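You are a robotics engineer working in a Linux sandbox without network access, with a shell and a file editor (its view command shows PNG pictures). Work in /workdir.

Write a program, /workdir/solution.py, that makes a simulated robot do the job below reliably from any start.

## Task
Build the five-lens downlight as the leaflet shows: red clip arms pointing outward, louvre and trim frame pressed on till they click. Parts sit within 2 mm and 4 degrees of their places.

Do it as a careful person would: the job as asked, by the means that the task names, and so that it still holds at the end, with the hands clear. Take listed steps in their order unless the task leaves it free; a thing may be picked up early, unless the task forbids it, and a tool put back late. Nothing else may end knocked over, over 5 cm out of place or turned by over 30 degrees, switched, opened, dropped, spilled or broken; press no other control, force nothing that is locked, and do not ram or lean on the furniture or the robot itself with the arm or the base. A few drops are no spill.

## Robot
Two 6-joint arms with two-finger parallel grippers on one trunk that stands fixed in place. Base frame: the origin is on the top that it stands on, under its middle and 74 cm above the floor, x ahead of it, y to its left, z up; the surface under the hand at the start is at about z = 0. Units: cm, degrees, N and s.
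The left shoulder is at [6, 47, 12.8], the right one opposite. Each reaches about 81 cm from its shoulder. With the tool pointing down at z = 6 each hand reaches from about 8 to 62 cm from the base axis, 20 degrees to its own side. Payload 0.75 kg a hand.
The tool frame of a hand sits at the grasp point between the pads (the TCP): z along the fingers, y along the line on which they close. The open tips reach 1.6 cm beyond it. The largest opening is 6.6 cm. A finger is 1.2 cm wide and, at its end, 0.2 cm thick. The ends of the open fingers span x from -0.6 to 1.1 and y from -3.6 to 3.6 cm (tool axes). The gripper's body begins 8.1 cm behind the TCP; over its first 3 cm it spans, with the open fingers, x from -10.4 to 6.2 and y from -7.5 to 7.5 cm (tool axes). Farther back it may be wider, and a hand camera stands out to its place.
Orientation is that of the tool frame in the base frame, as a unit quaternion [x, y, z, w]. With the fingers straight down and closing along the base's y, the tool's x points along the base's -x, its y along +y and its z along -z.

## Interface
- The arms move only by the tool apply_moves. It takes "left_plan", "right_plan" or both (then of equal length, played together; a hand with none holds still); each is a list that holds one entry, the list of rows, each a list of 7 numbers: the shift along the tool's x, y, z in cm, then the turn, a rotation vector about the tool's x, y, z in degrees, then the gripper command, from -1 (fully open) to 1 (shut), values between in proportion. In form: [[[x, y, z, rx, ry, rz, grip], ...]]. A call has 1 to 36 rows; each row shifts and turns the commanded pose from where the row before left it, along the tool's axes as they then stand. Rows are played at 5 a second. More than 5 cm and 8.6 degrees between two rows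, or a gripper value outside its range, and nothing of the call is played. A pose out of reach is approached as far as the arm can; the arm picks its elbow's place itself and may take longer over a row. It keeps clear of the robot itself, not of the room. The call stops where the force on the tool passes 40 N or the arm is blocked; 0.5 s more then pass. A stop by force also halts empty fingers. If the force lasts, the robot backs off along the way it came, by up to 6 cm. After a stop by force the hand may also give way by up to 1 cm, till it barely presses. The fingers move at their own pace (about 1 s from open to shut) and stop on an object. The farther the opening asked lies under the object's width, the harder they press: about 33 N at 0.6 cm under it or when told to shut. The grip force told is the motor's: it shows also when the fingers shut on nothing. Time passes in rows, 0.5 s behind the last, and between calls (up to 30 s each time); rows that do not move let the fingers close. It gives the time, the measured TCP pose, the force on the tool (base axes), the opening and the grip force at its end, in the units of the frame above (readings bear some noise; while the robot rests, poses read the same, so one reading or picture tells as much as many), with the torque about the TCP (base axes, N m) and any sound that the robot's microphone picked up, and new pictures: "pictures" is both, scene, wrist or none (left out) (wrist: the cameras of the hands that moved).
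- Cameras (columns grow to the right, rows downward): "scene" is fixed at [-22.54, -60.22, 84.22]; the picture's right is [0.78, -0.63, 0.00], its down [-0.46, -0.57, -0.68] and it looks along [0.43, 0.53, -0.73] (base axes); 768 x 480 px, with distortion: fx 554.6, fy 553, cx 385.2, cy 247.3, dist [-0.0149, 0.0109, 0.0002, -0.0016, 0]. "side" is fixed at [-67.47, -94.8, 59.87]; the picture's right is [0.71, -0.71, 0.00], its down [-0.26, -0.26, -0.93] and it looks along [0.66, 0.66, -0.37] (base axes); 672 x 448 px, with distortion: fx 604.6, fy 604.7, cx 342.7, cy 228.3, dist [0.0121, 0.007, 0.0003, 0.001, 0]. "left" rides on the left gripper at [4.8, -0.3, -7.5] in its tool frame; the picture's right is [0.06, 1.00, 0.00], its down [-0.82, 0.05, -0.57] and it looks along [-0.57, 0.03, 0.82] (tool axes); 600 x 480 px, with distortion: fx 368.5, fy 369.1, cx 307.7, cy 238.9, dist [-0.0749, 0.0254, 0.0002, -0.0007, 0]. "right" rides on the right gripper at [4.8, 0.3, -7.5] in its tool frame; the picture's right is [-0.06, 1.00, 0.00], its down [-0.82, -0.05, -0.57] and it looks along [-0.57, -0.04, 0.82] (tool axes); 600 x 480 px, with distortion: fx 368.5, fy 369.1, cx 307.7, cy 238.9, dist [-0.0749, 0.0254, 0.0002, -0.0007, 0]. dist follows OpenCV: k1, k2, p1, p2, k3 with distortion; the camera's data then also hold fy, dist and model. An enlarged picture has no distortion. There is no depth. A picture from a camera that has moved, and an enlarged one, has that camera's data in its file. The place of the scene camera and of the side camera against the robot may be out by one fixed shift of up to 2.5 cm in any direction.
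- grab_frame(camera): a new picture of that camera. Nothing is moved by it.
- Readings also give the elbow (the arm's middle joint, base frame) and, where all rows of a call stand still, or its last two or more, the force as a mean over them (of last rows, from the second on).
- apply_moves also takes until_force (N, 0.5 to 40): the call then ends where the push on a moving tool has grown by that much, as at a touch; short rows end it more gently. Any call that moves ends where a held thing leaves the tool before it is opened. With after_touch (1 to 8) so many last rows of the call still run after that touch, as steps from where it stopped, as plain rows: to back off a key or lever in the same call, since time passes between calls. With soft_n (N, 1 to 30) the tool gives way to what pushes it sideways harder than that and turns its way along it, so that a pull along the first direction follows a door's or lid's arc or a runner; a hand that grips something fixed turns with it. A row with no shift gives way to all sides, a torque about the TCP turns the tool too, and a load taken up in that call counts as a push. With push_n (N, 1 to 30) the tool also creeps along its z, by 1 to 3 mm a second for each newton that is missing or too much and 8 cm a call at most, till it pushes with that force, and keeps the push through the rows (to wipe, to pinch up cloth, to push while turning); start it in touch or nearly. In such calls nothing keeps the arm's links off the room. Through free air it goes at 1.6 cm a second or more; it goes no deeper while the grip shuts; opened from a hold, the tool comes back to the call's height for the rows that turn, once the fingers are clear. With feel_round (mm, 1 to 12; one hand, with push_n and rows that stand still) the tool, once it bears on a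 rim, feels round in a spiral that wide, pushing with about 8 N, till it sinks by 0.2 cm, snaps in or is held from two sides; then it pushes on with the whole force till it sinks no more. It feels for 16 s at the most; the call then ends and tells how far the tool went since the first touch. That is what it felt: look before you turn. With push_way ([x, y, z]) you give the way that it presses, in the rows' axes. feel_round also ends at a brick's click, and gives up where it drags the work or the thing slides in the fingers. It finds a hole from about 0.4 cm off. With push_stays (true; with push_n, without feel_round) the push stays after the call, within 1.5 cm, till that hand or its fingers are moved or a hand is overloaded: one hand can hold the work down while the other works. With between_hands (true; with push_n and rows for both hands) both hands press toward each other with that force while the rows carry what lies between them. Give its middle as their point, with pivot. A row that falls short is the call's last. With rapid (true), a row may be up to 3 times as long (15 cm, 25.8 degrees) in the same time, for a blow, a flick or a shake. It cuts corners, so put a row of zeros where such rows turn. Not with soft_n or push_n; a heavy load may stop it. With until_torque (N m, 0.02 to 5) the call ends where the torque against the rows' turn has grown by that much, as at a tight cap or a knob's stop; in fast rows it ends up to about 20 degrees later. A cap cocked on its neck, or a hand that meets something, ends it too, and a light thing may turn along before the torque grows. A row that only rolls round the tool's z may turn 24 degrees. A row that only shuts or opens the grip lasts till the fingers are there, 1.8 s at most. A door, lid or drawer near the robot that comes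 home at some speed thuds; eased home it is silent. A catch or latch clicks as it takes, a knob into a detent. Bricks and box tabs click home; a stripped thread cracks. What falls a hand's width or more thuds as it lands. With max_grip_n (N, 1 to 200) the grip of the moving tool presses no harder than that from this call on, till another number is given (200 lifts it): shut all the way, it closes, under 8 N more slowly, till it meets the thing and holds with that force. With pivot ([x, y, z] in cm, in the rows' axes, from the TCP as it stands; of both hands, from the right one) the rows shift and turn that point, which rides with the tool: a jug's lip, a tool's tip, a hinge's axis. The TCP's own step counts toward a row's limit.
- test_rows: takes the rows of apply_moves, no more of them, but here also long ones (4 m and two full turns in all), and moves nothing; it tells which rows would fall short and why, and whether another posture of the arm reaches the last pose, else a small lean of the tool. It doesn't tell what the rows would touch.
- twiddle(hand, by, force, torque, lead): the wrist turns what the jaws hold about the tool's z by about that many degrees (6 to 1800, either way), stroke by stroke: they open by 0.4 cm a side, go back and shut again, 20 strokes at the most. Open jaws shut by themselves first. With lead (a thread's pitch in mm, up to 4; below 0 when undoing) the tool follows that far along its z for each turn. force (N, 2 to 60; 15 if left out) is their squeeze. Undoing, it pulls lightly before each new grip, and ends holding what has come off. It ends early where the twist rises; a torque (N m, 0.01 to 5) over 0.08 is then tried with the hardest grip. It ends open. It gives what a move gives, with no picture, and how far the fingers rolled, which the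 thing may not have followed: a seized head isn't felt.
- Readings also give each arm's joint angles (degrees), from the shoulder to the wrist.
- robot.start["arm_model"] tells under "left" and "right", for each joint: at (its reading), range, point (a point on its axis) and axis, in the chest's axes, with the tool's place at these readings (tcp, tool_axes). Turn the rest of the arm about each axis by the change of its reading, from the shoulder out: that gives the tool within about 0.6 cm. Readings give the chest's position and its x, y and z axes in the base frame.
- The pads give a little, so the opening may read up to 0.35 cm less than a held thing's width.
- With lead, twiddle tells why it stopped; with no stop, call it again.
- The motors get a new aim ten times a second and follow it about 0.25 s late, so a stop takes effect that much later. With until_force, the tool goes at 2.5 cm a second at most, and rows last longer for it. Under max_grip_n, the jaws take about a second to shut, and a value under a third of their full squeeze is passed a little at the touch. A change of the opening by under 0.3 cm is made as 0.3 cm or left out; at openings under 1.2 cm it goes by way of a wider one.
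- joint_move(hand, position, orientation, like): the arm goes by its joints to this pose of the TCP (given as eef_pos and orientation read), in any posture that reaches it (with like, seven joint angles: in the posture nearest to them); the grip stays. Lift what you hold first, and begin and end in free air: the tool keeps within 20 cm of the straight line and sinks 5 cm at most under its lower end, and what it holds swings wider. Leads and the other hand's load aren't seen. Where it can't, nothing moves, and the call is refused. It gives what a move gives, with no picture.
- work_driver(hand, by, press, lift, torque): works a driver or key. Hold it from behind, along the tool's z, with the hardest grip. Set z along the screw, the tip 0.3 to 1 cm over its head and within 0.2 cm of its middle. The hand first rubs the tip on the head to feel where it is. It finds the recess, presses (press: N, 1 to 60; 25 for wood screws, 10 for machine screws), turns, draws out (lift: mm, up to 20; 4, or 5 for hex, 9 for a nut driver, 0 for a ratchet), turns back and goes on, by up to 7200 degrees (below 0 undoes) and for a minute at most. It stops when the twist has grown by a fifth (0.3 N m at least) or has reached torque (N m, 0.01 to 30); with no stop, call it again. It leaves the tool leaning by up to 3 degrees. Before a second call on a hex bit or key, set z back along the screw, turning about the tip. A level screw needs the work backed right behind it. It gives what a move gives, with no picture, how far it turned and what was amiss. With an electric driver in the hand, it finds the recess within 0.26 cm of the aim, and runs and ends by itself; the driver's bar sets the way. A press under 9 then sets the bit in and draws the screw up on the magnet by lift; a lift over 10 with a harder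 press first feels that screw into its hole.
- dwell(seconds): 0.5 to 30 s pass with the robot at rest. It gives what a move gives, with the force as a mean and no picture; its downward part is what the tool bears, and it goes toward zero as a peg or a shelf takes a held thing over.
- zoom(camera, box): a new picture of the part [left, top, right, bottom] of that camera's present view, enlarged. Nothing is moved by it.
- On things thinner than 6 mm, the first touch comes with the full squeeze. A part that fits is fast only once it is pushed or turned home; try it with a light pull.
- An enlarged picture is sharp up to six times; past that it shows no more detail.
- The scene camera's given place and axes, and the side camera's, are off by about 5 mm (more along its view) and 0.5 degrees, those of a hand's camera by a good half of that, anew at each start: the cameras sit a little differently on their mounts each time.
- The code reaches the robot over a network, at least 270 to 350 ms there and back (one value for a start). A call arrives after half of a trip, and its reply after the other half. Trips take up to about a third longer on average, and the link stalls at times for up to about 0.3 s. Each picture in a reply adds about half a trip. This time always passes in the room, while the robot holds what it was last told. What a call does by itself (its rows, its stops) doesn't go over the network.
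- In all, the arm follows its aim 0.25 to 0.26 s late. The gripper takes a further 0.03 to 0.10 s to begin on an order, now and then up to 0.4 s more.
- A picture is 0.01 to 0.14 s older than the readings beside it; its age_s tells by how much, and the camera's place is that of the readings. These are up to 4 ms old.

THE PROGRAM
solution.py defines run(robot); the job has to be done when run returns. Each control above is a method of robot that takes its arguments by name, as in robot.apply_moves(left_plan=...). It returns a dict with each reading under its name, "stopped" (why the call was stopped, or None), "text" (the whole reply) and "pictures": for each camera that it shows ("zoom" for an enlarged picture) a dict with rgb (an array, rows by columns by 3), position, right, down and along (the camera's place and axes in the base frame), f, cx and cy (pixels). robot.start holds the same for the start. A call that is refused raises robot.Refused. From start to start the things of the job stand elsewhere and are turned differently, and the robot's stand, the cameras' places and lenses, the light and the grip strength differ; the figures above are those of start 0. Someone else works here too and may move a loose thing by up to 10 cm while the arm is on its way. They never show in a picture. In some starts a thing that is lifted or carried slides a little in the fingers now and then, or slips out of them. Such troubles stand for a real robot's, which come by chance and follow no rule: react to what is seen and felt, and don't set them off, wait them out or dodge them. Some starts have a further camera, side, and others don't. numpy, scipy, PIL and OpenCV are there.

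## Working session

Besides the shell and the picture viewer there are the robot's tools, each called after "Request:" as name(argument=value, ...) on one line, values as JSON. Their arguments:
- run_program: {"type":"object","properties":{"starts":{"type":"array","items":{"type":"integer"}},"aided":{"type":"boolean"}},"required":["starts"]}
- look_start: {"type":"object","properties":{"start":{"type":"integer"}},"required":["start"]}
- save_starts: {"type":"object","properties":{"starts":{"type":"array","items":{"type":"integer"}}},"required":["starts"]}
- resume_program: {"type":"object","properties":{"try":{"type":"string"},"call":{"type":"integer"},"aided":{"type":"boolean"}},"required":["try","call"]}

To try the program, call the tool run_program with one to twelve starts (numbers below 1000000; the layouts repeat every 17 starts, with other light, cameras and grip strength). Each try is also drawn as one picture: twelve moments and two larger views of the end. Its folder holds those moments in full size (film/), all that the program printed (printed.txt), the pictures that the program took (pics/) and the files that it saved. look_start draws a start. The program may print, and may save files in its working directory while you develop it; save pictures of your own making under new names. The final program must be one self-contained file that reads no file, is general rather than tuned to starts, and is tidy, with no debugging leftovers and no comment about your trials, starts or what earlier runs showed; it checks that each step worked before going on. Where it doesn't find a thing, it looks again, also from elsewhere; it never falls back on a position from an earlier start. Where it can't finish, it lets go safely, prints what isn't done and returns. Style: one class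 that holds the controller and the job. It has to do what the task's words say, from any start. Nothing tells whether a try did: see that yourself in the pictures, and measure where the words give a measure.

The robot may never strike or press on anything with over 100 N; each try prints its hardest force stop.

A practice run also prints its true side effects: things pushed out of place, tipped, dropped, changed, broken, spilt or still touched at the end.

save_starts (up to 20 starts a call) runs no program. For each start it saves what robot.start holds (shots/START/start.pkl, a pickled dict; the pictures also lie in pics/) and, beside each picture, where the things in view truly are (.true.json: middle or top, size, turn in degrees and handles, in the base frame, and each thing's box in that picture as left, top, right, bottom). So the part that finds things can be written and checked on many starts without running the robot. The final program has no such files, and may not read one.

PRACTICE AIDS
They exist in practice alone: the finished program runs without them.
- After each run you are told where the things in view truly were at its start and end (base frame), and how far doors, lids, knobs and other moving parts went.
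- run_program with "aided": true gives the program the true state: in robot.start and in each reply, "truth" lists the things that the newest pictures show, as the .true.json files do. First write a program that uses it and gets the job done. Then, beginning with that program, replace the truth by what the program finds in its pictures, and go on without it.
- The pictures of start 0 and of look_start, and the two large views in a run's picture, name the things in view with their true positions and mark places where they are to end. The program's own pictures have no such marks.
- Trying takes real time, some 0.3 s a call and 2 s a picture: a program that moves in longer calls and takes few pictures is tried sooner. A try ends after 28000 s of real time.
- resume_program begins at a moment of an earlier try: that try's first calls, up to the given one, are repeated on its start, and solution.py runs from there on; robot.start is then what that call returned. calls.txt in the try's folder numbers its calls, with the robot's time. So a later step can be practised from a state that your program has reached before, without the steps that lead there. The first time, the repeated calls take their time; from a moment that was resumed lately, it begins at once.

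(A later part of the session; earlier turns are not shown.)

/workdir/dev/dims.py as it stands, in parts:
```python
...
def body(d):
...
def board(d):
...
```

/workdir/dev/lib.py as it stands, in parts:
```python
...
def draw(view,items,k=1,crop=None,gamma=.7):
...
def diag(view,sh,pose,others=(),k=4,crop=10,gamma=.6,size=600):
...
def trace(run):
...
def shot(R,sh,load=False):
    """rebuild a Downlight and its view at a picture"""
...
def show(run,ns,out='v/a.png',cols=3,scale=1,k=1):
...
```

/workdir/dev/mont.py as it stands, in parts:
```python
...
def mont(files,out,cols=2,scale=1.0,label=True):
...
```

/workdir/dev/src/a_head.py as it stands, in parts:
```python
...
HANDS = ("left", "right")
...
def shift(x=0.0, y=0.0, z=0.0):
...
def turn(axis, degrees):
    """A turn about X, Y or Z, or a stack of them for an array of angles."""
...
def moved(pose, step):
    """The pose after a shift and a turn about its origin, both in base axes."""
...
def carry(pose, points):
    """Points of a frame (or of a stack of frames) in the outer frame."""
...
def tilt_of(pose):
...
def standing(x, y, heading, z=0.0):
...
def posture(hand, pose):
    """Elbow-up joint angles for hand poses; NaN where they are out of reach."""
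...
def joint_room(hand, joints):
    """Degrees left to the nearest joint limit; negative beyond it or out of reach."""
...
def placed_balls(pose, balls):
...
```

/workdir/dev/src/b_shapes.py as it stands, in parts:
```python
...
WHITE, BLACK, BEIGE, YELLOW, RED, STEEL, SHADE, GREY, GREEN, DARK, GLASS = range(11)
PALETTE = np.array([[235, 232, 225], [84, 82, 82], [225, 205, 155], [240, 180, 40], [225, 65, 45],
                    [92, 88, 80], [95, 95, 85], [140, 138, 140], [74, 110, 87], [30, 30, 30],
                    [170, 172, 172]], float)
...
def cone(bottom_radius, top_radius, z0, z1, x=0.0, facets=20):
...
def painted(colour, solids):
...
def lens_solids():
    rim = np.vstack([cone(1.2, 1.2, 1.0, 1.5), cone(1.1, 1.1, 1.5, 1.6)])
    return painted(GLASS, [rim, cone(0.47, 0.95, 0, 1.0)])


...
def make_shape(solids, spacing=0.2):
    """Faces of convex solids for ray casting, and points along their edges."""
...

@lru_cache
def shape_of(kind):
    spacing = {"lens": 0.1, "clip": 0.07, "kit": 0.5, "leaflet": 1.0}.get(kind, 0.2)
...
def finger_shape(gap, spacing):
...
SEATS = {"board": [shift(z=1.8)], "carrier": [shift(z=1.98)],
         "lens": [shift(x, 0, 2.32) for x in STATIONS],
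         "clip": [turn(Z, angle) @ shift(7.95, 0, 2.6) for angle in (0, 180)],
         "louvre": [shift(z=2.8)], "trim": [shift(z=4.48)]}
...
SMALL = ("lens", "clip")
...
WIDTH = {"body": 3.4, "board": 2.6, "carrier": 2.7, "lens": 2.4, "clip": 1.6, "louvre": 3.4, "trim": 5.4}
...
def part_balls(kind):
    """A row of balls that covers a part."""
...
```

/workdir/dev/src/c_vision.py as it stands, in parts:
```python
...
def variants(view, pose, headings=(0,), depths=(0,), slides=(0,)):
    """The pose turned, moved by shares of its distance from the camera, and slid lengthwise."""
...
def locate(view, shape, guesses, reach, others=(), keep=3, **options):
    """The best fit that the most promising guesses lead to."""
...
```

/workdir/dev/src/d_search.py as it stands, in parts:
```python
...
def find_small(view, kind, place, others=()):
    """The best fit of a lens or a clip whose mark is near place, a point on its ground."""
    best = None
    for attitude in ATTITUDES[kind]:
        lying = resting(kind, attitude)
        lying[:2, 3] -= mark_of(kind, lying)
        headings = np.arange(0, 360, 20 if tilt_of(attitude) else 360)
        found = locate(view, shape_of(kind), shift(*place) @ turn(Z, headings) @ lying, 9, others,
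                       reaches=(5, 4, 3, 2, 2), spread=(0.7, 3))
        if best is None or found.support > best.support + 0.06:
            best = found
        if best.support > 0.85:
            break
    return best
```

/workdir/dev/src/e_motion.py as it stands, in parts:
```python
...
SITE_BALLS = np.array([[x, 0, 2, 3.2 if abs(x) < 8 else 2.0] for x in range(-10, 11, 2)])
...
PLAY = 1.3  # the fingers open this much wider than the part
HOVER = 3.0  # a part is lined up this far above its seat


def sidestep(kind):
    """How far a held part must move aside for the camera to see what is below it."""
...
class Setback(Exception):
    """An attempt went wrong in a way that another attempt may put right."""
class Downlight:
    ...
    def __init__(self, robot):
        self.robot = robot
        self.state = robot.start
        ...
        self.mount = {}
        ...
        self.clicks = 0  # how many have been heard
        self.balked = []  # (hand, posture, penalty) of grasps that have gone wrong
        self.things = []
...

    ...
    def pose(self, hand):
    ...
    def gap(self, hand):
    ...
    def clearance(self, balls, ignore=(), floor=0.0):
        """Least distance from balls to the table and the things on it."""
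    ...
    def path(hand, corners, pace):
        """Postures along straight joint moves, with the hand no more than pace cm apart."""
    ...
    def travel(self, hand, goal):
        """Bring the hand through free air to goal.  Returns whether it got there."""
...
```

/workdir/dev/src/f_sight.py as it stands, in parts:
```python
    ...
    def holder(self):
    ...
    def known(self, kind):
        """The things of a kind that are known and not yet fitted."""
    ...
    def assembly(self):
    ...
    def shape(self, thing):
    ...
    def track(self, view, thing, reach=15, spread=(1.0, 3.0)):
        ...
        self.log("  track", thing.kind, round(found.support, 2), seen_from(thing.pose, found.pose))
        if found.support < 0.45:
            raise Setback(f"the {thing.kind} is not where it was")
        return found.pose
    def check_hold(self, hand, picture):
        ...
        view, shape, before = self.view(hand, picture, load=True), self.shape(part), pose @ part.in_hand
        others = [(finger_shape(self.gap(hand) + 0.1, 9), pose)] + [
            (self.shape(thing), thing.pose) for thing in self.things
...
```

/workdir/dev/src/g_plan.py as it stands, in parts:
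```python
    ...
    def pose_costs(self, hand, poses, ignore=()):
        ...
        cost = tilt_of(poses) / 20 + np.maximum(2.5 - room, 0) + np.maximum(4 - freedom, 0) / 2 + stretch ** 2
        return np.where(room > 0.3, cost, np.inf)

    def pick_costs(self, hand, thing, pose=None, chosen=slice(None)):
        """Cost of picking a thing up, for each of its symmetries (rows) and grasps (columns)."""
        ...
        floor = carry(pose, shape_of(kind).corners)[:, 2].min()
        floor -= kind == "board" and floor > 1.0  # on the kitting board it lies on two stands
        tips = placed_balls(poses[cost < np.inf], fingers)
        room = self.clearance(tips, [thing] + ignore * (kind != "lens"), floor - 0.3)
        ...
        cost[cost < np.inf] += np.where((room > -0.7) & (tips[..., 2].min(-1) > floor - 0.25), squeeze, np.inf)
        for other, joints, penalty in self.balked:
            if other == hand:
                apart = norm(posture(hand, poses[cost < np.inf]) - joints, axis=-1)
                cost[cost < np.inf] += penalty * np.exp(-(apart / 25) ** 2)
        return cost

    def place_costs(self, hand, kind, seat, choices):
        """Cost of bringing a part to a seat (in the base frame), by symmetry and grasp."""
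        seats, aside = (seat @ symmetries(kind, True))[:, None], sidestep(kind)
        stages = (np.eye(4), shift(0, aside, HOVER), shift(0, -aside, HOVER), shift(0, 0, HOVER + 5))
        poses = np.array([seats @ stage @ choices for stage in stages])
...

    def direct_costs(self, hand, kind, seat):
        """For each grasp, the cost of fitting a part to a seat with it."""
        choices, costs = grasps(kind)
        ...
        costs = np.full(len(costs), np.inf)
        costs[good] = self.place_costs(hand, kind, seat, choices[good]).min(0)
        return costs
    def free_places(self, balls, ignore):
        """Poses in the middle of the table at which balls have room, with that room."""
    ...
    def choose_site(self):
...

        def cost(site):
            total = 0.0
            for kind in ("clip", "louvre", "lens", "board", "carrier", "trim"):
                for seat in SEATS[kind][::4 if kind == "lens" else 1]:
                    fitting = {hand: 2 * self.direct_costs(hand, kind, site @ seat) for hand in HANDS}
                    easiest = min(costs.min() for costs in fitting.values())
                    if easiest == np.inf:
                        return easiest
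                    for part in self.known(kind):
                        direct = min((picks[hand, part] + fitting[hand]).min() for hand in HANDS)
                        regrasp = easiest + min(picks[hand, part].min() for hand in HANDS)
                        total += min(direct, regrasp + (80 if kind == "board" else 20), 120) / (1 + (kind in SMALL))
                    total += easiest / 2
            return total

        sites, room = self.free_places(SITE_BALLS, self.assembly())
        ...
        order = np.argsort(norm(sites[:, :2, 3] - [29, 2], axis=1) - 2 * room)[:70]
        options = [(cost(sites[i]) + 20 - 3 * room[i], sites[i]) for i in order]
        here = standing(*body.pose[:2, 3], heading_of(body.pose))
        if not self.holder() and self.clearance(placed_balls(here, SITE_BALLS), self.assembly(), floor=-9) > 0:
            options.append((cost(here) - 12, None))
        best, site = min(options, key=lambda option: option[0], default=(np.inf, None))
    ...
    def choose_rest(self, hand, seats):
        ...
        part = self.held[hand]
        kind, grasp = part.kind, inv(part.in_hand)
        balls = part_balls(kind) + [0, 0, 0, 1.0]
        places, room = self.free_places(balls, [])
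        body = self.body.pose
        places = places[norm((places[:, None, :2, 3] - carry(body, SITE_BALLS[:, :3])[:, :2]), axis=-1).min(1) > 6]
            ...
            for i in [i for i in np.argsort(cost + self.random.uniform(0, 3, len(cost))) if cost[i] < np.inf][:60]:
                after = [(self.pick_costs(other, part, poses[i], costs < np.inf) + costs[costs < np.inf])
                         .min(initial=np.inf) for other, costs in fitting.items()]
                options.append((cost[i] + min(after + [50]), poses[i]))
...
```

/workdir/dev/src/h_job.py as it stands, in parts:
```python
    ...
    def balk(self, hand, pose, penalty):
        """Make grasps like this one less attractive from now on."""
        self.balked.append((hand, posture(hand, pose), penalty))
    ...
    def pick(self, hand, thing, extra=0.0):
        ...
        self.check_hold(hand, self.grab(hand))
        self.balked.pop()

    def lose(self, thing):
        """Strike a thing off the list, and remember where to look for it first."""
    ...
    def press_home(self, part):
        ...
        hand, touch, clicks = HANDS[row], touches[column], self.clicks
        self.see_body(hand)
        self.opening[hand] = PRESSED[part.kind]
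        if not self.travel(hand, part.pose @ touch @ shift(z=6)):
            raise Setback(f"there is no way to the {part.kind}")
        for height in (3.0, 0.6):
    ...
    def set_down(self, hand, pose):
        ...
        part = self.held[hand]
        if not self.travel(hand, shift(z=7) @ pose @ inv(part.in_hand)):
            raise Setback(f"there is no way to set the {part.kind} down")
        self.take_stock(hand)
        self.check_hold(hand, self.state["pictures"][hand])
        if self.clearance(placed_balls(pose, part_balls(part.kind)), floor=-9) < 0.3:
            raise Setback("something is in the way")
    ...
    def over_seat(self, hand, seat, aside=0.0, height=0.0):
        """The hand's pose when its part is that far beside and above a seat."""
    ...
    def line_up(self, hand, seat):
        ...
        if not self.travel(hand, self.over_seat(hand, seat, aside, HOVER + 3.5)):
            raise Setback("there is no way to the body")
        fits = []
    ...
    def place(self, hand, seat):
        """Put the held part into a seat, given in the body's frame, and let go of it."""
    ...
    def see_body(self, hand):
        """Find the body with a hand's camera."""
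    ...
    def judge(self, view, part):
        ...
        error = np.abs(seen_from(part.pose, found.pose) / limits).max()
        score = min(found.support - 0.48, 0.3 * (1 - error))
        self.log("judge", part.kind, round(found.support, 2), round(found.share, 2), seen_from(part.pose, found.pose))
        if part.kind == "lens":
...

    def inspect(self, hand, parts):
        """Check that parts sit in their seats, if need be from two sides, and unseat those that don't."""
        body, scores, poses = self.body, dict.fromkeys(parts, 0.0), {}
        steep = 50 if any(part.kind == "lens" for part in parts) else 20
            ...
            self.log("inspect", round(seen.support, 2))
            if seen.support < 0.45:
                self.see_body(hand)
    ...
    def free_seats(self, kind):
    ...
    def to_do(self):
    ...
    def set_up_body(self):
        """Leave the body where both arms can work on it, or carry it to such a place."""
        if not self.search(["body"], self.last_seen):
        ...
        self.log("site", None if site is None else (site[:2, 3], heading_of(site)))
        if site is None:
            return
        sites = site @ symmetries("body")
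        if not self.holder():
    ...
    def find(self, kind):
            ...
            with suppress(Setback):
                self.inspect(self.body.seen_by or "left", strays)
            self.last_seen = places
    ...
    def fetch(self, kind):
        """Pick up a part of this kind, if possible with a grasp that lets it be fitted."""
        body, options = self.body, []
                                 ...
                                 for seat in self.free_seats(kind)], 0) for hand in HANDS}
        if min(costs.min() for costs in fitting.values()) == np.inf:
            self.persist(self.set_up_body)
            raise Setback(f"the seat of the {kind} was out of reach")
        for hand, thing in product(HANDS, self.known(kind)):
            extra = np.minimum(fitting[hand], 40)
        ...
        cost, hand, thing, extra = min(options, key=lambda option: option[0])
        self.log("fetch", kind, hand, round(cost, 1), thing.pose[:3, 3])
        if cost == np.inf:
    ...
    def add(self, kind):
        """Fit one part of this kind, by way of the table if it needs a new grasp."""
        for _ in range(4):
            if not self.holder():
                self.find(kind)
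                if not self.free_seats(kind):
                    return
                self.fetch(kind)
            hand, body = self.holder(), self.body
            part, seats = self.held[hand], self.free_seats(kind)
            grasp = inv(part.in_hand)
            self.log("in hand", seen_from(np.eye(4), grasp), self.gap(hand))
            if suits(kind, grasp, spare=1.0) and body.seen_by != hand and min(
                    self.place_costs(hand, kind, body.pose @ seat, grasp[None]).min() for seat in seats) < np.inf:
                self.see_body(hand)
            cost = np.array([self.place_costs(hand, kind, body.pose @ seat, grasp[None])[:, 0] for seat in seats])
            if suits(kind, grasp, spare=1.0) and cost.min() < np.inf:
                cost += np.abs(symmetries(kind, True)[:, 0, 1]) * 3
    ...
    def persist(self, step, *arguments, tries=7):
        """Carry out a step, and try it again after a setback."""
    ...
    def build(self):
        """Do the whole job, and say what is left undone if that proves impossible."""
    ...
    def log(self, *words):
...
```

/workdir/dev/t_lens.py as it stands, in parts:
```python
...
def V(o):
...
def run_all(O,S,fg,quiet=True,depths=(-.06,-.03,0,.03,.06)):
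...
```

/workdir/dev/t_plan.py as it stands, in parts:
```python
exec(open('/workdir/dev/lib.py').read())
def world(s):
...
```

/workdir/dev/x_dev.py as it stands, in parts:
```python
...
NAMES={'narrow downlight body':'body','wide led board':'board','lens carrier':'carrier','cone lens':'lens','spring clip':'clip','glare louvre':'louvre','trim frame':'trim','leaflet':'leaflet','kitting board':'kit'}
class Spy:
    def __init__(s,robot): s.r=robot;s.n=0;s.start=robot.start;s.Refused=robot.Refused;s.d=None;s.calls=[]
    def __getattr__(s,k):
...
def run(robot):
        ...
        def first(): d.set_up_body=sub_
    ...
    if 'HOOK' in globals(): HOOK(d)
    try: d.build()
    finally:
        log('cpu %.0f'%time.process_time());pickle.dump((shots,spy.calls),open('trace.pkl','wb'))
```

```bash
cd /workdir && cat > /tmp/a.py <<'E'
exec(open('dev/t_lens.py').read())
Q=[o for i,o in enumerate(O) if (i//6)%2==0];VV={id(o):V(o) for o in Q};V=lambda o:VV[id(o)]
for r0,r1,z0,g in eval(sys.argv[1]):
    fg=(lambda g:max(g,2.4)+.08) if g else (lambda g:g+.05)
    S=make_shape(painted(GLASS,[cone(r0,r1,z0,1.6),cone(.47,.95,0,z0)]),.1)
    print('==',r0,r1,z0,g);run_all(Q,S,fg,depths=(-.04,0,.04))
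E
python3 /tmp/a.py "[(1.2,1.15,1.0,0),(1.2,1.15,1.0,1),(1.18,1.18,1.0,0),(1.2,1.12,1.0,0),(1.2,1.17,.95,1)]" > /tmp/o1 & python3 /tmp/a.py "[(1.2,1.15,.9,0),(1.2,1.15,.9,1),(1.17,1.17,.9,1),(1.2,1.12,.9,1),(1.15,1.15,.9,1)]" ; wait; cat /tmp/o1
```

```text
== 1.2 1.15 0.9 0
table 36 support [0.62 0.67 0.71] margin [0.04 0.16 0.65] conv 0.7870370370370371
held 86 support [0.59 0.66 0.75] margin [0.12 0.33 0.7 ] conv 0.8914728682170543
z [-0.28 -0.22 -0.06  0.05  0.33]
held jumps [0.02 0.05 0.1  0.25] 60
== 1.2 1.15 0.9 1
table 36 support [0.62 0.67 0.71] margin [0.04 0.16 0.65] conv 0.7870370370370371
held 86 support [0.55 0.65 0.72] margin [0.17 0.39 0.66] conv 0.8875968992248061
z [-0.28 -0.22 -0.06  0.05  0.33]
held jumps [0.03 0.06 0.13 0.21] 60
== 1.17 1.17 0.9 1
table 36 support [0.66 0.76 0.81] margin [0.04 0.31 0.8 ] conv 0.8333333333333334
held 86 support [0.57 0.61 0.65] margin [0.15 0.6  0.64] conv 0.9302325581395349
z [-0.27 -0.16  0.04  0.18  0.24]
held jumps [0.03 0.11 0.16 0.24] 60
== 1.2 1.12 0.9 1
table 36 support [0.54 0.59 0.62] margin [0.05 0.12 0.31] conv 0.7222222222222223
held 86 support [0.54 0.62 0.65] margin [0.09 0.26 0.57] conv 0.8294573643410854
z [-0.23 -0.13  0.05  0.16  0.27]
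held jumps [0.02 0.06 0.2  0.34] 60
== 1.15 1.15 0.9 1
table 36 support [0.66 0.75 0.8 ] margin [0.15 0.37 0.78] conv 0.8518518518518519
held 86 support [0.56 0.62 0.65] margin [0.16 0.33 0.63] conv 0.8643410852713178
z [-0.23 -0.13 -0.04  0.2   0.33]
held jumps [0.04 0.11 0.17 0.25] 60
== 1.2 1.15 1.0 0
table 36 support [0.65 0.69 0.73] margin [0.06 0.22 0.69] conv 0.8055555555555556
held 86 support [0.61 0.67 0.72] margin [0.11 0.38 0.7 ] conv 0.8914728682170543
z [-0.23 -0.18 -0.03  0.18  0.33]
held jumps [0.03 0.07 0.14 0.23] 60
== 1.2 1.15 1.0 1
table 36 support [0.65 0.69 0.73] margin [0.06 0.22 0.69] conv 0.8055555555555556
held 86 support [0.56 0.64 0.7 ] margin [0.12 0.39 0.66] conv 0.8875968992248061
z [-0.23 -0.18 -0.03  0.18  0.33]
held jumps [0.03 0.07 0.13 0.28] 60
== 1.18 1.18 1.0 0
table 36 support [0.66 0.77 0.88] margin [0.08 0.76 0.86] conv 0.8888888888888888
held 86 support [0.59 0.65 0.7 ] margin [0.09 0.58 0.69] conv 0.9031007751937985
z [-0.27 -0.14  0.03  0.1   0.23]
held jumps [0.04 0.09 0.15 0.29] 60
== 1.2 1.12 1.0 0
table 36 support [0.51 0.6  0.64] margin [0.02 0.15 0.36] conv 0.7685185185185186
held 86 support [0.59 0.66 0.74] margin [0.09 0.33 0.6 ] conv 0.817829457364341
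z [-0.59 -0.04  0.07  0.2   0.31]
held jumps [0.02 0.04 0.21 0.33] 60
== 1.2 1.17 0.95 1
table 36 support [0.66 0.72 0.78] margin [0.02 0.26 0.76] conv 0.8425925925925927
held 86 support [0.57 0.65 0.68] margin [0.18 0.62 0.67] conv 0.9534883720930233
z [-0.32 -0.16  0.    0.18  0.25]
held jumps [0.04 0.06 0.14 0.18] 60
```

```bash
cd /workdir && awk '$1>=1008 && $1<=1030' runs/025_start22/log.txt | cut -c1-130; awk '$1>=1105 && $1<=1122' runs/025_start22/log.txt | cut -c1-130; echo; grep -B3 -A3 SETB runs/025_start21/log.txt | cut -c1-130; grep "fetch\|lowered\|site" runs/025_start21/log.txt | cut -c1-100; python3 - <<'E'
exec(open('dev/lib.py').read())
show('025_start22',[1017,1120],'v/a.png',2)
E
```

```text
1012 2204s   hold 0.73 0.89 [ 0.03  0.02 -0.01  0.07  0.05 -0.17]
1012 2204s in hand [ 0.09 -0.02  0.79 -0.07  0.09  0.17] 3.32
1015 2211s   hold 0.87 0.87 [ 0.    0.   -0.   -0.   -0.    0.01]
1015 2211s   track body 0.63 [-0.15 -0.19 -0.25 -0.53  0.86 -0.41]
1017 2216s   hold 0.86 0.86 [ 0.   -0.    0.    0.01  0.   -0.01]
1017 2216s   track body 0.45 [ 0.03  0.06  0.14  0.36 -0.58  0.04]
1017 2216s SETBACK the body is not where it was
1018 2221s == add louvre
1018 2221s in hand [ 0.08 -0.02  0.79 -0.08  0.1   0.16] 3.32
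1021 2226s   track body 0.6 [ 0.17  0.14  0.28  0.46 -0.64  0.47]
1024 2236s   hold 0.87 0.87 [ 0.    0.   -0.   -0.   -0.01  0.03]
1024 2236s   track body 0.67 [-0.18 -0.15 -0.26 -0.33  0.71 -0.31]
1026 2241s   hold 0.83 0.83 [ 0.    0.   -0.   -0.   -0.    0.01]
1026 2241s   track body 0.52 [ 0.03  0.04  0.01  0.55 -0.26 -0.28]
1028 2246s   hold 0.88 0.88 [ 0. -0.  0.  0.  0.  0.]
1028 2246s   track body 0.53 [ 0.32  0.1   0.17 -0.24 -1.16  0.49]
1028 2246s two sides [ 0.32  0.1   0.17 -0.24 -1.16  0.49]
1105 2431s   hold 0.41 0.84 [-0.03 -0.    0.   -0.08  1.05  0.03]
1105 2431s lowered [ 0.03  0.02  0.13  0.1   0.51 -0.03]
1106 2433s press 4 [ 0.   -0.   -0.01 -0.   -0.   -0.  ] [2.3, 4.5, 11.9]
1107 2434s press 6 [ 0.   -0.01 -0.01  0.15 -0.06 -0.01] [-0.2, 1.6, 11.8]
1108 2435s press 8 [ 0.01 -0.02 -0.01  0.15 -0.06 -0.01] [-1.1, -1.1, 12.0]
1109 2436s press 10 [ 0.01 -0.02 -0.02 -0.19  0.17  0.12] [-2.3, -3.0, 14.1]
1110 2438s press 12 [ 0.02 -0.02 -0.03  0.   -0.    0.1 ] [0.9, -0.5, 17.7]
1111 2439s press 14 [ 0.02 -0.02 -0.04  0.05 -0.11  0.1 ] [-0.7, -2.2, 18.6]
1112 2440s press 16 [ 0.02 -0.02 -0.05  0.05 -0.11  0.1 ] [0.6, 2.0, 20.6]
1113 2441s press 18 [-0.08 -0.18 -0.93 -0.93  0.1   0.09] [0.6, 7.3, 14.1]
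1120 2455s inspect 0.48
1120 2455s judge trim 0.6 0.98 [ 0.1   0.   -0.03 -0.29  1.67 -0.28]

333 682s == add lens
333 682s fetch lens left 2.2 [21.27 40.13  0.2 ]
345 718s   track lens 0.38 [-0.25  0.05 -0.05 -0.11 -0.01  2.03]
345 718s SETBACK the lens is not where it was
346 726s == add lens
349 731s inspect 0.67
349 731s judge lens 0.25 1.0 [-0.02  0.05  0.07 -0.05 -0.03  0.  ]
--
358 763s   track lens 0.46 [ 0.03  0.15 -0.01 -0.11 -0.11 -0.05]
359 763s grasp [  0.26   0.     0.86   0.   -30.     0.  ]
363 790s   track lens 0.32 [-0.68  0.15  0.38  0.03  0.    2.16]
363 790s SETBACK the lens is not where it was
364 793s == add lens
364 793s fetch lens left 20.9 [20.96 39.03  0.34]
381 854s grasp [  0.09   0.     0.8    0.   -10.     0.  ]
--
614 1357s == add louvre
614 1357s fetch louvre right 94.0 [  1.7  -30.35  -0.45]
617 1374s   track louvre 0.15 [-0.05 -0.23  0.42  1.51  0.86  1.4 ]
617 1374s SETBACK the louvre is not where it was
618 1381s == add louvre
621 1386s inspect 0.65
621 1386s judge louvre 0.32 1.0 [ 0.12  0.11  0.23 -0.04 -0.31 -0.08]
38 133s site (array([25., -3.]), np.float64(90.0))
77 207s fetch board left 2.5 [27.13 24.27  1.56]
126 290s lowered [ 0.01  0.06  0.57  0.19 -0.25 -0.21]
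132 303s fetch carrier right 0.0 [35.78 -5.81 -0.02]
179 383s lowered [-0.08 -0.   -0.06  0.66 -0.05 -0.03]
185 395s fetch lens left 0.0 [41.92 17.31 -0.01]
230 480s lowered [ 0.04  0.05  0.13 -0.24  0.1   0.16]
236 491s fetch lens left -0.9 [32.06  3.65 -0.38]
276 567s lowered [-0.13 -0.05  0.57 -0.33  0.61 -0.11]
283 585s fetch lens left -0.5 [45.69 33.42  0.18]
326 664s lowered [-0.22 -0.04  0.45 -0.46  0.67  0.12]
333 682s fetch lens left 2.2 [21.27 40.13  0.2 ]
355 752s fetch lens left 12.9 [21.11 39.02  0.34]
364 793s fetch lens left 20.9 [20.96 39.03  0.34]
421 926s lowered [-0.22 -0.11  0.32 -0.49  0.73 -0.11]
427 942s fetch lens left 7.3 [10.73 31.61  0.36]
457 1004s lowered [-0.24 -0.18  0.41 -0.18  0.73 -0.42]
463 1019s fetch clip left 1.3 [21.51  8.9   1.64]
520 1150s lowered [ 0.07  0.09  0.51 -0.5   8.01  0.01]
526 1167s fetch clip left 41.4 [42.81 28.46  1.28]
557 1239s fetch clip right 2.4 [30.91  9.17  1.63]
608 1341s lowered [ 0.06 -0.06  0.42 -0.39  5.82  0.11]
614 1357s fetch louvre right 94.0 [  1.7  -30.35  -0.45]
627 1435s fetch louvre right 72.5 [  2.86 -22.76  -0.01]
662 1525s fetch louvre right -0.6 [34.09  0.13 -0.04]
710 1613s lowered [-0.   -0.08 -0.   -0.65  1.58 -0.1 ]
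732 1713s fetch trim right 0.2 [ 33.9  -32.02  -0.34]
783 1814s lowered [-0.03  0.05  0.13  0.14  0.5   0.14]
```

View /workdir/v/a.png

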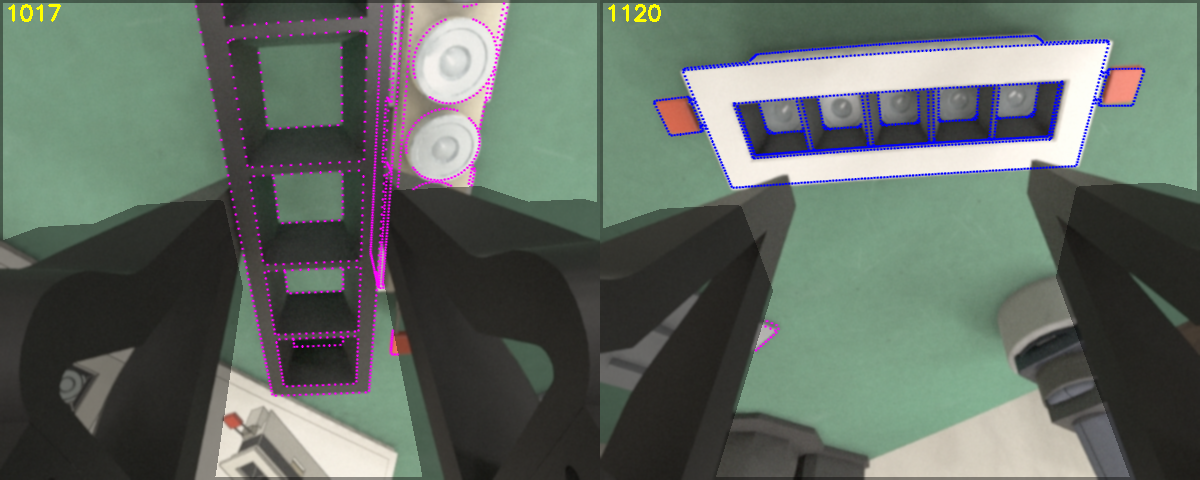

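```bash
cd /workdir && python3 - <<'E'
exec(open('dev/lib.py').read())
ims=[]
for run,ns in (('025_start22',(1017,1120)),('025_start21',(342,345,358,363))):
  R,S,_=trace(run)
  print([s['n'] for s in S if ns[0]-8<s['n']<ns[-1]+3])
  for sh in S:
    if sh['n'] in ns:
        d,v,p=shot(R,sh)
        if '22' in run:
            f=locate(v,d.product,variants(v,d.body.pose,(-2,0,2),(-.03,0,.03)),15);print(f.support)
            im=diag(v,d.product,f.pose,size=800,gamma=.8)
        else:
            t=min(d.known('lens'),key=lambda t:norm((t.pose-sh['pose'])[:3,3]));im=draw(v,[(shape_of('lens'),t.pose)],1,gamma=.9)
        ims.append(im)
mont(ims[:2],'v/a.png',2,1);mont(ims[2:],'v/b.png',2,1)
E
```

```text
[1012, 1015, 1017, 1021, 1024, 1026, 1028, 1038, 1046, 1063, 1066, 1069, 1071, 1079, 1082, 1084, 1086, 1096, 1105, 1120]
0.521524721290022
0.4788333239242962
[336, 339, 342, 345, 349, 352, 355, 358, 363]
```

View /workdir/v/a.png

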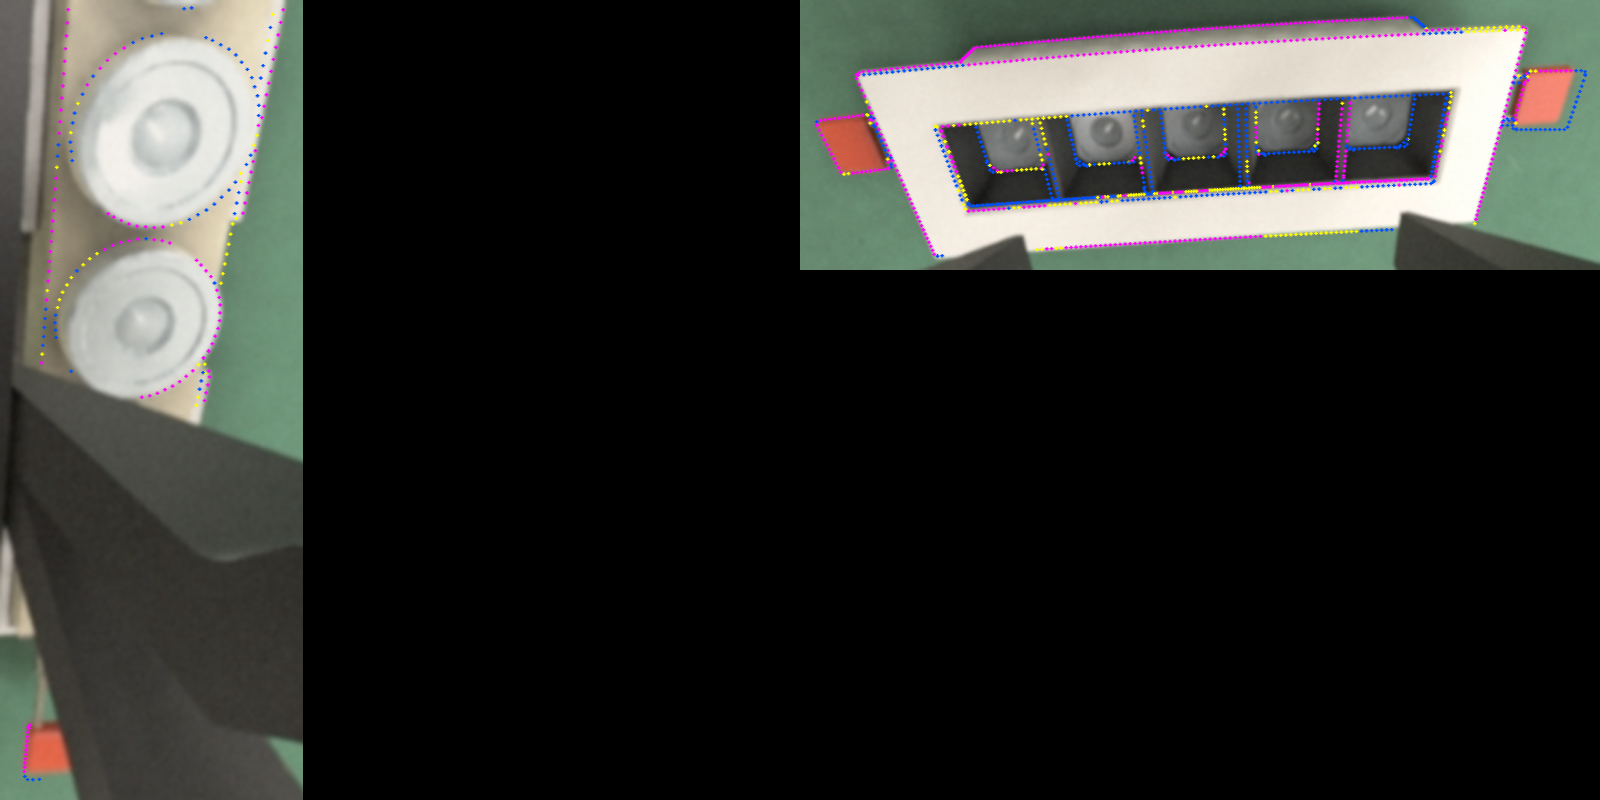

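View /workdir/v/b.png

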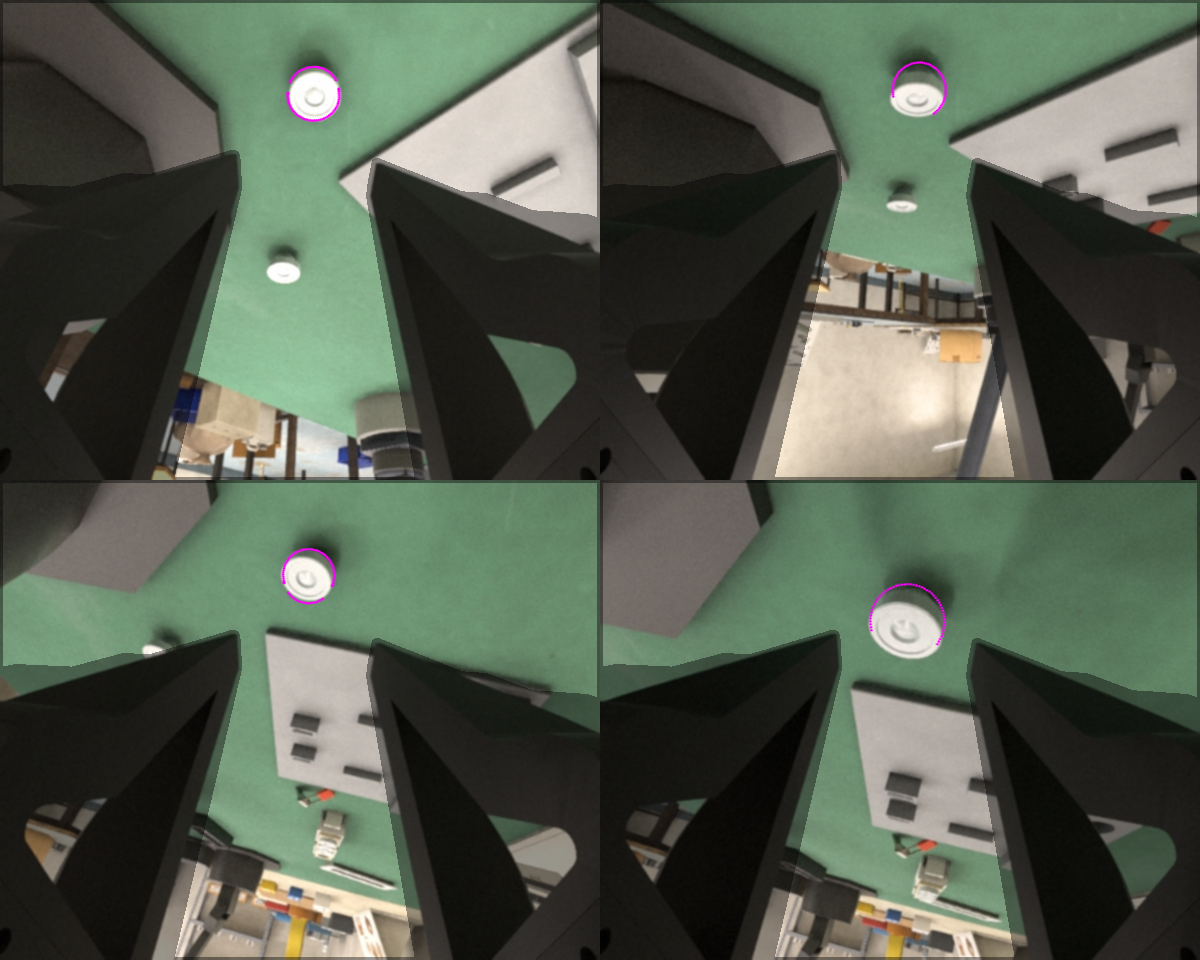

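```bash
cd /workdir && cp -r dev/src /tmp/src_025 && cat > /tmp/e.py <<'E'
import sys;sys.path.insert(0,'/workdir/dev');from sub import sub
sub('b_shapes.py','''    rim = np.vstack([cone(1.2, 1.2, 1.0, 1.5), cone(1.1, 1.1, 1.5, 1.6)])
    return painted(GLASS, [rim, cone(0.47, 0.95, 0, 1.0)])''','''    return painted(GLASS, [cone(1.19, 1.18, 0.98, 1.6), cone(0.47, 0.95, 0, 0.98)])''')
sub('d_search.py','best.support + 0.06','best.support + 0.1')
sub('f_sight.py','finger_shape(self.gap(hand) + 0.1, 9)','finger_shape(max(self.gap(hand), WIDTH[part.kind]) + 0.08, 9)',
'''        if found.support < 0.45:
            raise Setback(f"the {thing.kind} is not where it was")''','''        if found.support < (0.38 if thing is self.body else 0.45):
            raise Setback(f"the {thing.kind} is not where it was")''')
sub('e_motion.py','''HOVER = 3.0  # a part is lined up this far above its seat
''','''HOVER = 3.0  # a part is lined up this far above its seat
AWAY = {"left": np.array([-0.5, -1, 0]), "right": np.array([-0.5, 1, 0])}  # where reach runs out
HOPELESS = 100  # moves that cost this much are not tried
''','''of grasps that have gone wrong''','''of moves that have gone wrong''')
sub('g_plan.py','''        return np.where(room > 0.3, cost, np.inf)
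''','''        for other, balked, penalty in self.balked:
            cost += (other == hand) * penalty * np.exp(-(norm(joints - balked, axis=-1) / 25) ** 2)
        return np.where(room > 0.3, cost, np.inf)
''','''        for other, joints, penalty in self.balked:
            if other == hand:
                apart = norm(posture(hand, poses[cost < np.inf]) - joints, axis=-1)
                cost[cost < np.inf] += penalty * np.exp(-(apart / 25) ** 2)
''','',
'shift(0, 0, HOVER + 5))','shift(0, aside, HOVER + 3.5))',
'''    def direct_costs(self, hand, kind, seat):
        """For each grasp, the cost of fitting a part to a seat with it."""''','''    def direct_costs(self, hand, kind, seat, spare=0.6):
        """For each grasp, the cost of fitting a part to a seat with it, with spare cm of reach left."""''',
'self.place_costs(hand, kind, seat, choices[good]).min(0)','self.place_costs(hand, kind, shift(*AWAY[hand] * spare) @ seat, choices[good]).min(0)',
'''            for kind in ("clip", "louvre", "lens", "board", "carrier", "trim"):
                for seat in SEATS[kind][::4 if kind == "lens" else 1]:
                    fitting = {hand: 2 * self.direct_costs(hand, kind, site @ seat) for hand in HANDS}
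                    easiest = min(costs.min() for costs in fitting.values())
                    if easiest == np.inf:
                        return easiest
                    for part in self.known(kind):
                        direct = min((picks[hand, part] + fitting[hand]).min() for hand in HANDS)
                        regrasp = easiest + min(picks[hand, part].min() for hand in HANDS)
                        total += min(direct, regrasp + (80 if kind == "board" else 20), 120) / (1 + (kind in SMALL))
                    total += easiest / 2
            return total
''','''            for kind in dict.fromkeys(self.to_do()):
                seats = self.free_seats(kind)
                for seat in seats[::max(len(seats) - 1, 1)]:
                    fitting = {hand: 2 * self.direct_costs(hand, kind, site @ seat, spare) for hand in HANDS}
                    easiest = min(costs.min() for costs in fitting.values())
                    if easiest > HOPELESS and kind == self.to_do()[0]:
                        return np.inf
                    for part in self.known(kind):
                        direct = min((picks[hand, part] + fitting[hand]).min() for hand in HANDS)
                        regrasp = easiest + min(picks[hand, part].min() for hand in HANDS)
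                        total += (min(direct, regrasp + 200, 300) if kind == "board"
                                  else min(direct, regrasp + 20, 80) / (1 + (kind in SMALL)))
                    total += min(easiest / 2, 30)
            return total
''','def cost(site):','def cost(site, spare):','(cost(sites[i]) + 20','(cost(sites[i], 2.0) + 20','(cost(here) - 12','(cost(here, 1.5) - 12',
'''        kind, grasp = part.kind, inv(part.in_hand)
''','''        kind, grasp = part.kind, inv(part.in_hand)
        if on_stands(kind, part.pose):
            return part.pose
''',
'''after = [(self.pick_costs(other, part, poses[i], costs < np.inf) + costs[costs < np.inf])
                         .min(initial=np.inf) for other, costs in fitting.items()]''','''after = [(self.pick_costs(other, part, shift(*AWAY[other]) @ poses[i], costs < np.inf)
                          + costs[costs < np.inf]).min(initial=np.inf) for other, costs in fitting.items()]''',
'''        floor -= kind == "board" and floor > 1.0  # on the kitting board it lies on two stands
''','''        floor -= 1.0 * on_stands(kind, pose)
''')
sub('b_shapes.py','''@lru_cache
def bounds_of''','''def on_stands(kind, pose):
    """Whether this is the LED board, lying on the two stands of the kitting board."""
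    return kind == "board" and 1.0 < pose[2, 3] < 2.2 and tilt_of(pose) < 5


@lru_cache
def bounds_of''')
sub('h_job.py','Make grasps like this one less','Make poses like this one less',
'''        self.balked.pop()
''','''        self.balked.pop()
        self.last_seen = []
''',
'''        if self.clearance(placed_balls(pose, part_balls(part.kind)), floor=-9) < 0.3:''','''        under = self.known("kit") * int(on_stands(part.kind, pose))
        if self.clearance(placed_balls(pose, part_balls(part.kind)), under, floor=-9) < 0.3:''',
'''        if not self.travel(hand, shift(z=7) @ pose @ inv(part.in_hand)):
''','''        if not self.travel(hand, shift(z=7) @ pose @ inv(part.in_hand)):
            self.balk(hand, pose @ inv(part.in_hand), 30)
''',
'''            raise Setback("there is no way to the body")''','''            self.balk(hand, self.over_seat(hand, seat, height=HOVER), 30)
            raise Setback("there is no way to the body")''',
'''        score = min(found.support - 0.48, 0.3 * (1 - error))
''','''        if found.share < 0.4:
            return 0.0, None
        score = min(found.support - 0.48, 0.3 * (1 - error))
''','''    def inspect(self, hand, parts):
        """Check that parts sit in their seats, if need be from two sides, and unseat those that don't."""
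        body, scores, poses = self.body, dict.fromkeys(parts, 0.0), {}''','''    def inspect(self, hand, parts, doubt=0.0):
        """Check that parts sit in their seats, if need be from two sides, and unseat those that don't."""
        body, scores, poses = self.body, dict.fromkeys(parts, -doubt), {}''',
'if seen.support < 0.45:','if seen.support < 0.38:','or "left", strays)','or "left", strays, doubt=0.1)',
'''        """Leave the body where both arms can work on it, or carry it to such a place."""''','''        """Leave the body where the arms can work on it, or carry it to such a place.
        Returns whether it was moved."""''',
'''        if site is None:
            return
''','''        if site is None:
            return False
''','''        self.see_body(hand)

    def find(''','''        self.see_body(hand)
        return True

    def find(''',
'''        if min(costs.min() for costs in fitting.values()) == np.inf:
            self.persist(self.set_up_body)
            raise Setback(f"the seat of the {kind} was out of reach")
''','',
'''        self.log("fetch"''','''        awkward = min(costs.min() for costs in fitting.values()) > HOPELESS or kind == "board" and cost > 39
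        if awkward and self.persist(self.set_up_body):
            return
        self.log("fetch"''',
'''        """Pick up a part of this kind, if possible with a grasp that lets it be fitted."""''','''        """Pick up a part of this kind, if possible with a grasp that lets it be fitted, or else
        move the body first."""''',
'''                self.fetch(kind)
''','''                self.fetch(kind)
            if not self.holder():
                continue
''','for seat in seats) < np.inf:','for seat in seats) < HOPELESS:','spare=1.0) and cost.min() < np.inf:','spare=1.0) and cost.min() < HOPELESS:',
'''        for _ in range(4):
            if not self.holder():
                self.find''','''        for _ in range(5):
            if not self.holder():
                self.find''')
E
python3 /tmp/e.py && python3 - <<'E'
s=open('/workdir/dev/x_dev.py').read()
s=s.replace("    try: d.build()\n","    import cProfile;pr=cProfile.Profile(time.process_time) if 0 else cProfile.Profile()\n    try: pr.runcall(d.build) if PROF else d.build()\n").replace("        log('cpu","        PROF and pr.dump_stats('prof.bin')\n        log('cpu").replace("class Spy","PROF=1\nclass Spy")
open('/workdir/dev/x_dev.py','w').write(s)
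E
cat dev/t_plan.py; sh dev/mk.sh
```

```text
exec(open('/workdir/dev/lib.py').read())
def world(s):
    d=Downlight(SimpleNamespace(start=start(s)));T=truth(s)
    for t in T:
        k=t['kind'];x,y,z=t['centre'];h=t['yaw']
        if k=='leaflet': p=standing(x-9.65,y,h+90)
        elif k=='clip':
            p=standing(x,y,h,0 if t['tilt']>20 else .6)@resting(k,turn(Y,t['tilt']));c=carry(p,np.array([[1.5,0,-.5]]))[0];p[:2,3]-=c[:2]-[x,y]
        elif k=='lens': p=standing(x,y,h,.6*(z>1.2))@resting(k,turn(Y,t['tilt']))
        else: p=standing(x,y,h,1.5*(k=='board'))
        d.note(k,p)
    if not d.known('leaflet'): d.note('leaflet',standing({2:35,3:50,4:46,5:46,8:50,11:49}[s],0,0))
    return d
if __name__=='__main__':
  for s in eval(sys.argv[1]):
    d=world(s);t0=time.time()
    try: site=d.choose_site()
    except Exception as e: print(s,'ERR',repr(e));continue
    b=d.known('body')[0];o='%d body %s %.0f -> '%(s,b.pose[:2,3],heading_of(b.pose))+('stay' if site is None else '%s %.0f'%(site[:2,3],heading_of(site)))+' %.0fs '%(time.time()-t0)
    if site is not None: o+='pick %.0f '%min(d.pick_costs(h,b).min() for h in HANDS);b.pose=site
    for k in SEATS:
        o+=' '+k[:4]
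        for t in d.known(k):
            c={h:(d.pick_costs(h,t)+np.minimum(np.min([d.direct_costs(h,k,b.pose@q) for q in SEATS[k]],0),40)).min() for h in HANDS};h=min(c,key=c.get)
            o+=' %s%.0f'%(h[0],c[h])
        for t in d.known(k): d.things.remove(t)
    print(o)
```

```bash
cd /workdir && (python3 dev/t_plan.py "range(0,9)" > /tmp/o1 &  python3 dev/t_plan.py "range(9,17)" >/tmp/o2; wait; cat /tmp/o1 /tmp/o2)
```

```text
0 body [19.3 -1.9] -176 -> [31.  3.] 45 4s pick 1  boar l2 carr r50 lens l0 l5 l2 l5 r0 clip l43 l1 louv r46 trim r5
1 body [38.1 -5.3] 128 -> [37. -3.] 105 5s pick 0  boar l5 carr r3 lens l0 l1 l0 l0 r0 clip l43 l1 louv r1 trim r6
2 body [15.1  2. ] -94 -> [22.  6.] 15 1s pick 7  boar l5 carr r40 lens l86 l0 l0 l10 linf clip l3 l43 louv linf trim r43
3 body [18.1  2.6] -91 -> [31.  9.] 0 5s pick 3  boar l2 carr l4 lens l3 l46 l3 l0 l3 clip l2 l2 louv r40 trim r40
4 body [17.  -4.3] -173 -> [22.  0.] 60 3s pick 2  boar l3 carr r40 lens l3 l0 l0 l0 l8 clip l2 l2 louv r74 trim r40
5 body [36.3  4.6] 92 -> [31.  0.] 60 4s pick 0  boar l2 carr l1 lens l16 l0 l2 l48 l7 clip l2 l4 louv r0 trim r0
6 body [34.6 -6.4] 89 -> [31. -3.] 75 5s pick 0  boar l5 carr r3 lens l0 l1 l3 l0 r5 clip l52 l2 louv r0 trim r0
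7 body [30.4  0.9] -119 -> [28.  0.] 30 4s pick 0  boar l2 carr l53 lens l0 l1 l3 l0 l0 clip l44 l2 louv r0 trim r1
8 body [22.7  7.8] -170 -> [31. -3.] 135 5s pick 0  boar l2 carr r0 lens l0 l5 l8 l0 l0 clip l2 l43 louv r0 trim r1
9 body [ 12.5 -20.2] 30 -> [ 22. -18.] 75 3s pick 2  boar l42 carr r0 lens l9 r0 r1 r6 r1 clip l42 l43 louv r0 trim r1
10 body [ 40.7 -27. ] -6 -> stay 2s  boar l42 carr r0 lens l42 l40 r0 r1 r8 clip l42 l46 louv r5 trim r0
11 body [35.2  7.4] 168 -> stay 4s  boar l2 carr r42 lens l0 l0 l3 l3 l3 clip r42 l6 louv r40 trim r40
12 body [ 21.7 -14.8] -29 -> [16.  6.] 15 3s pick 0  boar l5 carr r41 lens l3 l0 l0 l3 l1 clip l2 r42 louv r40 trim r43
13 body [ 27.2 -10. ] 91 -> [28. -6.] 90 5s pick 0  boar l5 carr r0 lens l0 l0 l0 l31 l9 clip l2 l2 louv r0 trim r0
14 body [ 26.3 -30.2] 77 -> [28. -3.] 165 4s pick 0  boar l3 carr r50 lens l0 l0 l5 l11 r0 clip l5 l102 louv r0 trim r0
15 body [25.  -3.9] 156 -> [28.  0.] 60 4s pick 0  boar l2 carr r4 lens l2 l4 l0 l0 r0 clip l45 l47 louv r46 trim r1
16 body [21.8 -4.6] -82 -> [37. 18.] 90 3s pick 0  boar l2 carr r44 lens l0 l0 l0 l3 l0 clip r42 l3 louv r40 trim r40
```

```bash
cd /workdir && cat > dev/t_map.py <<'E'
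__name__='x'
exec(open('/workdir/dev/t_plan.py').read())
ims=[]
for s in eval(sys.argv[1]):
    d=world(s);k=5;im=np.full((int(86*k),int(124*k),3),(60,110,70),np.uint8)
    P=lambda p:np.c_[(62-p[:,1])*k,(66-p[:,0])*k].astype(np.int32)
    for hand,c in (('left',(255,0,0)),('right',(0,0,255))):
        g=np.array([standing(x,y,0,2) for x in range(-18,60) for y in range(-60,60)]);ok=joint_room(hand,posture(hand,g@turn(Z,180)))>0
        m=np.zeros(im.shape[:2],np.uint8)
        for u in P(g[ok][:,:3,3]): cv2.circle(m,tuple(map(int,u)),4,1,-1)
        cv2.drawContours(im,cv2.findContours(m,cv2.RETR_LIST,cv2.CHAIN_APPROX_NONE)[0],-1,c,1)
    for t in sorted(d.things,key=lambda t:t.kind!='kit'):
        for c,col in shape_of(t.kind).solids: cv2.fillConvexPoly(im,cv2.convexHull(P(carry(t.pose,c))),PALETTE[col].tolist())
    cv2.circle(im,tuple(map(int,P(np.zeros((1,3)))[0])),6*k,(0,0,0),-1)
    sites,room=d.free_places(SITE_BALLS,d.assembly())
    for u in P(sites[:,:3,3]): cv2.circle(im,tuple(map(int,u)),2,(255,255,0),-1)
    cv2.putText(im,str(s),(5,20),0,.7,(255,255,0),2);ims.append(im)
mont(ims,'v/a.png',2,1)
E
python3 dev/t_map.py "[9,10,2,14]"
```

```text
(no output)
```

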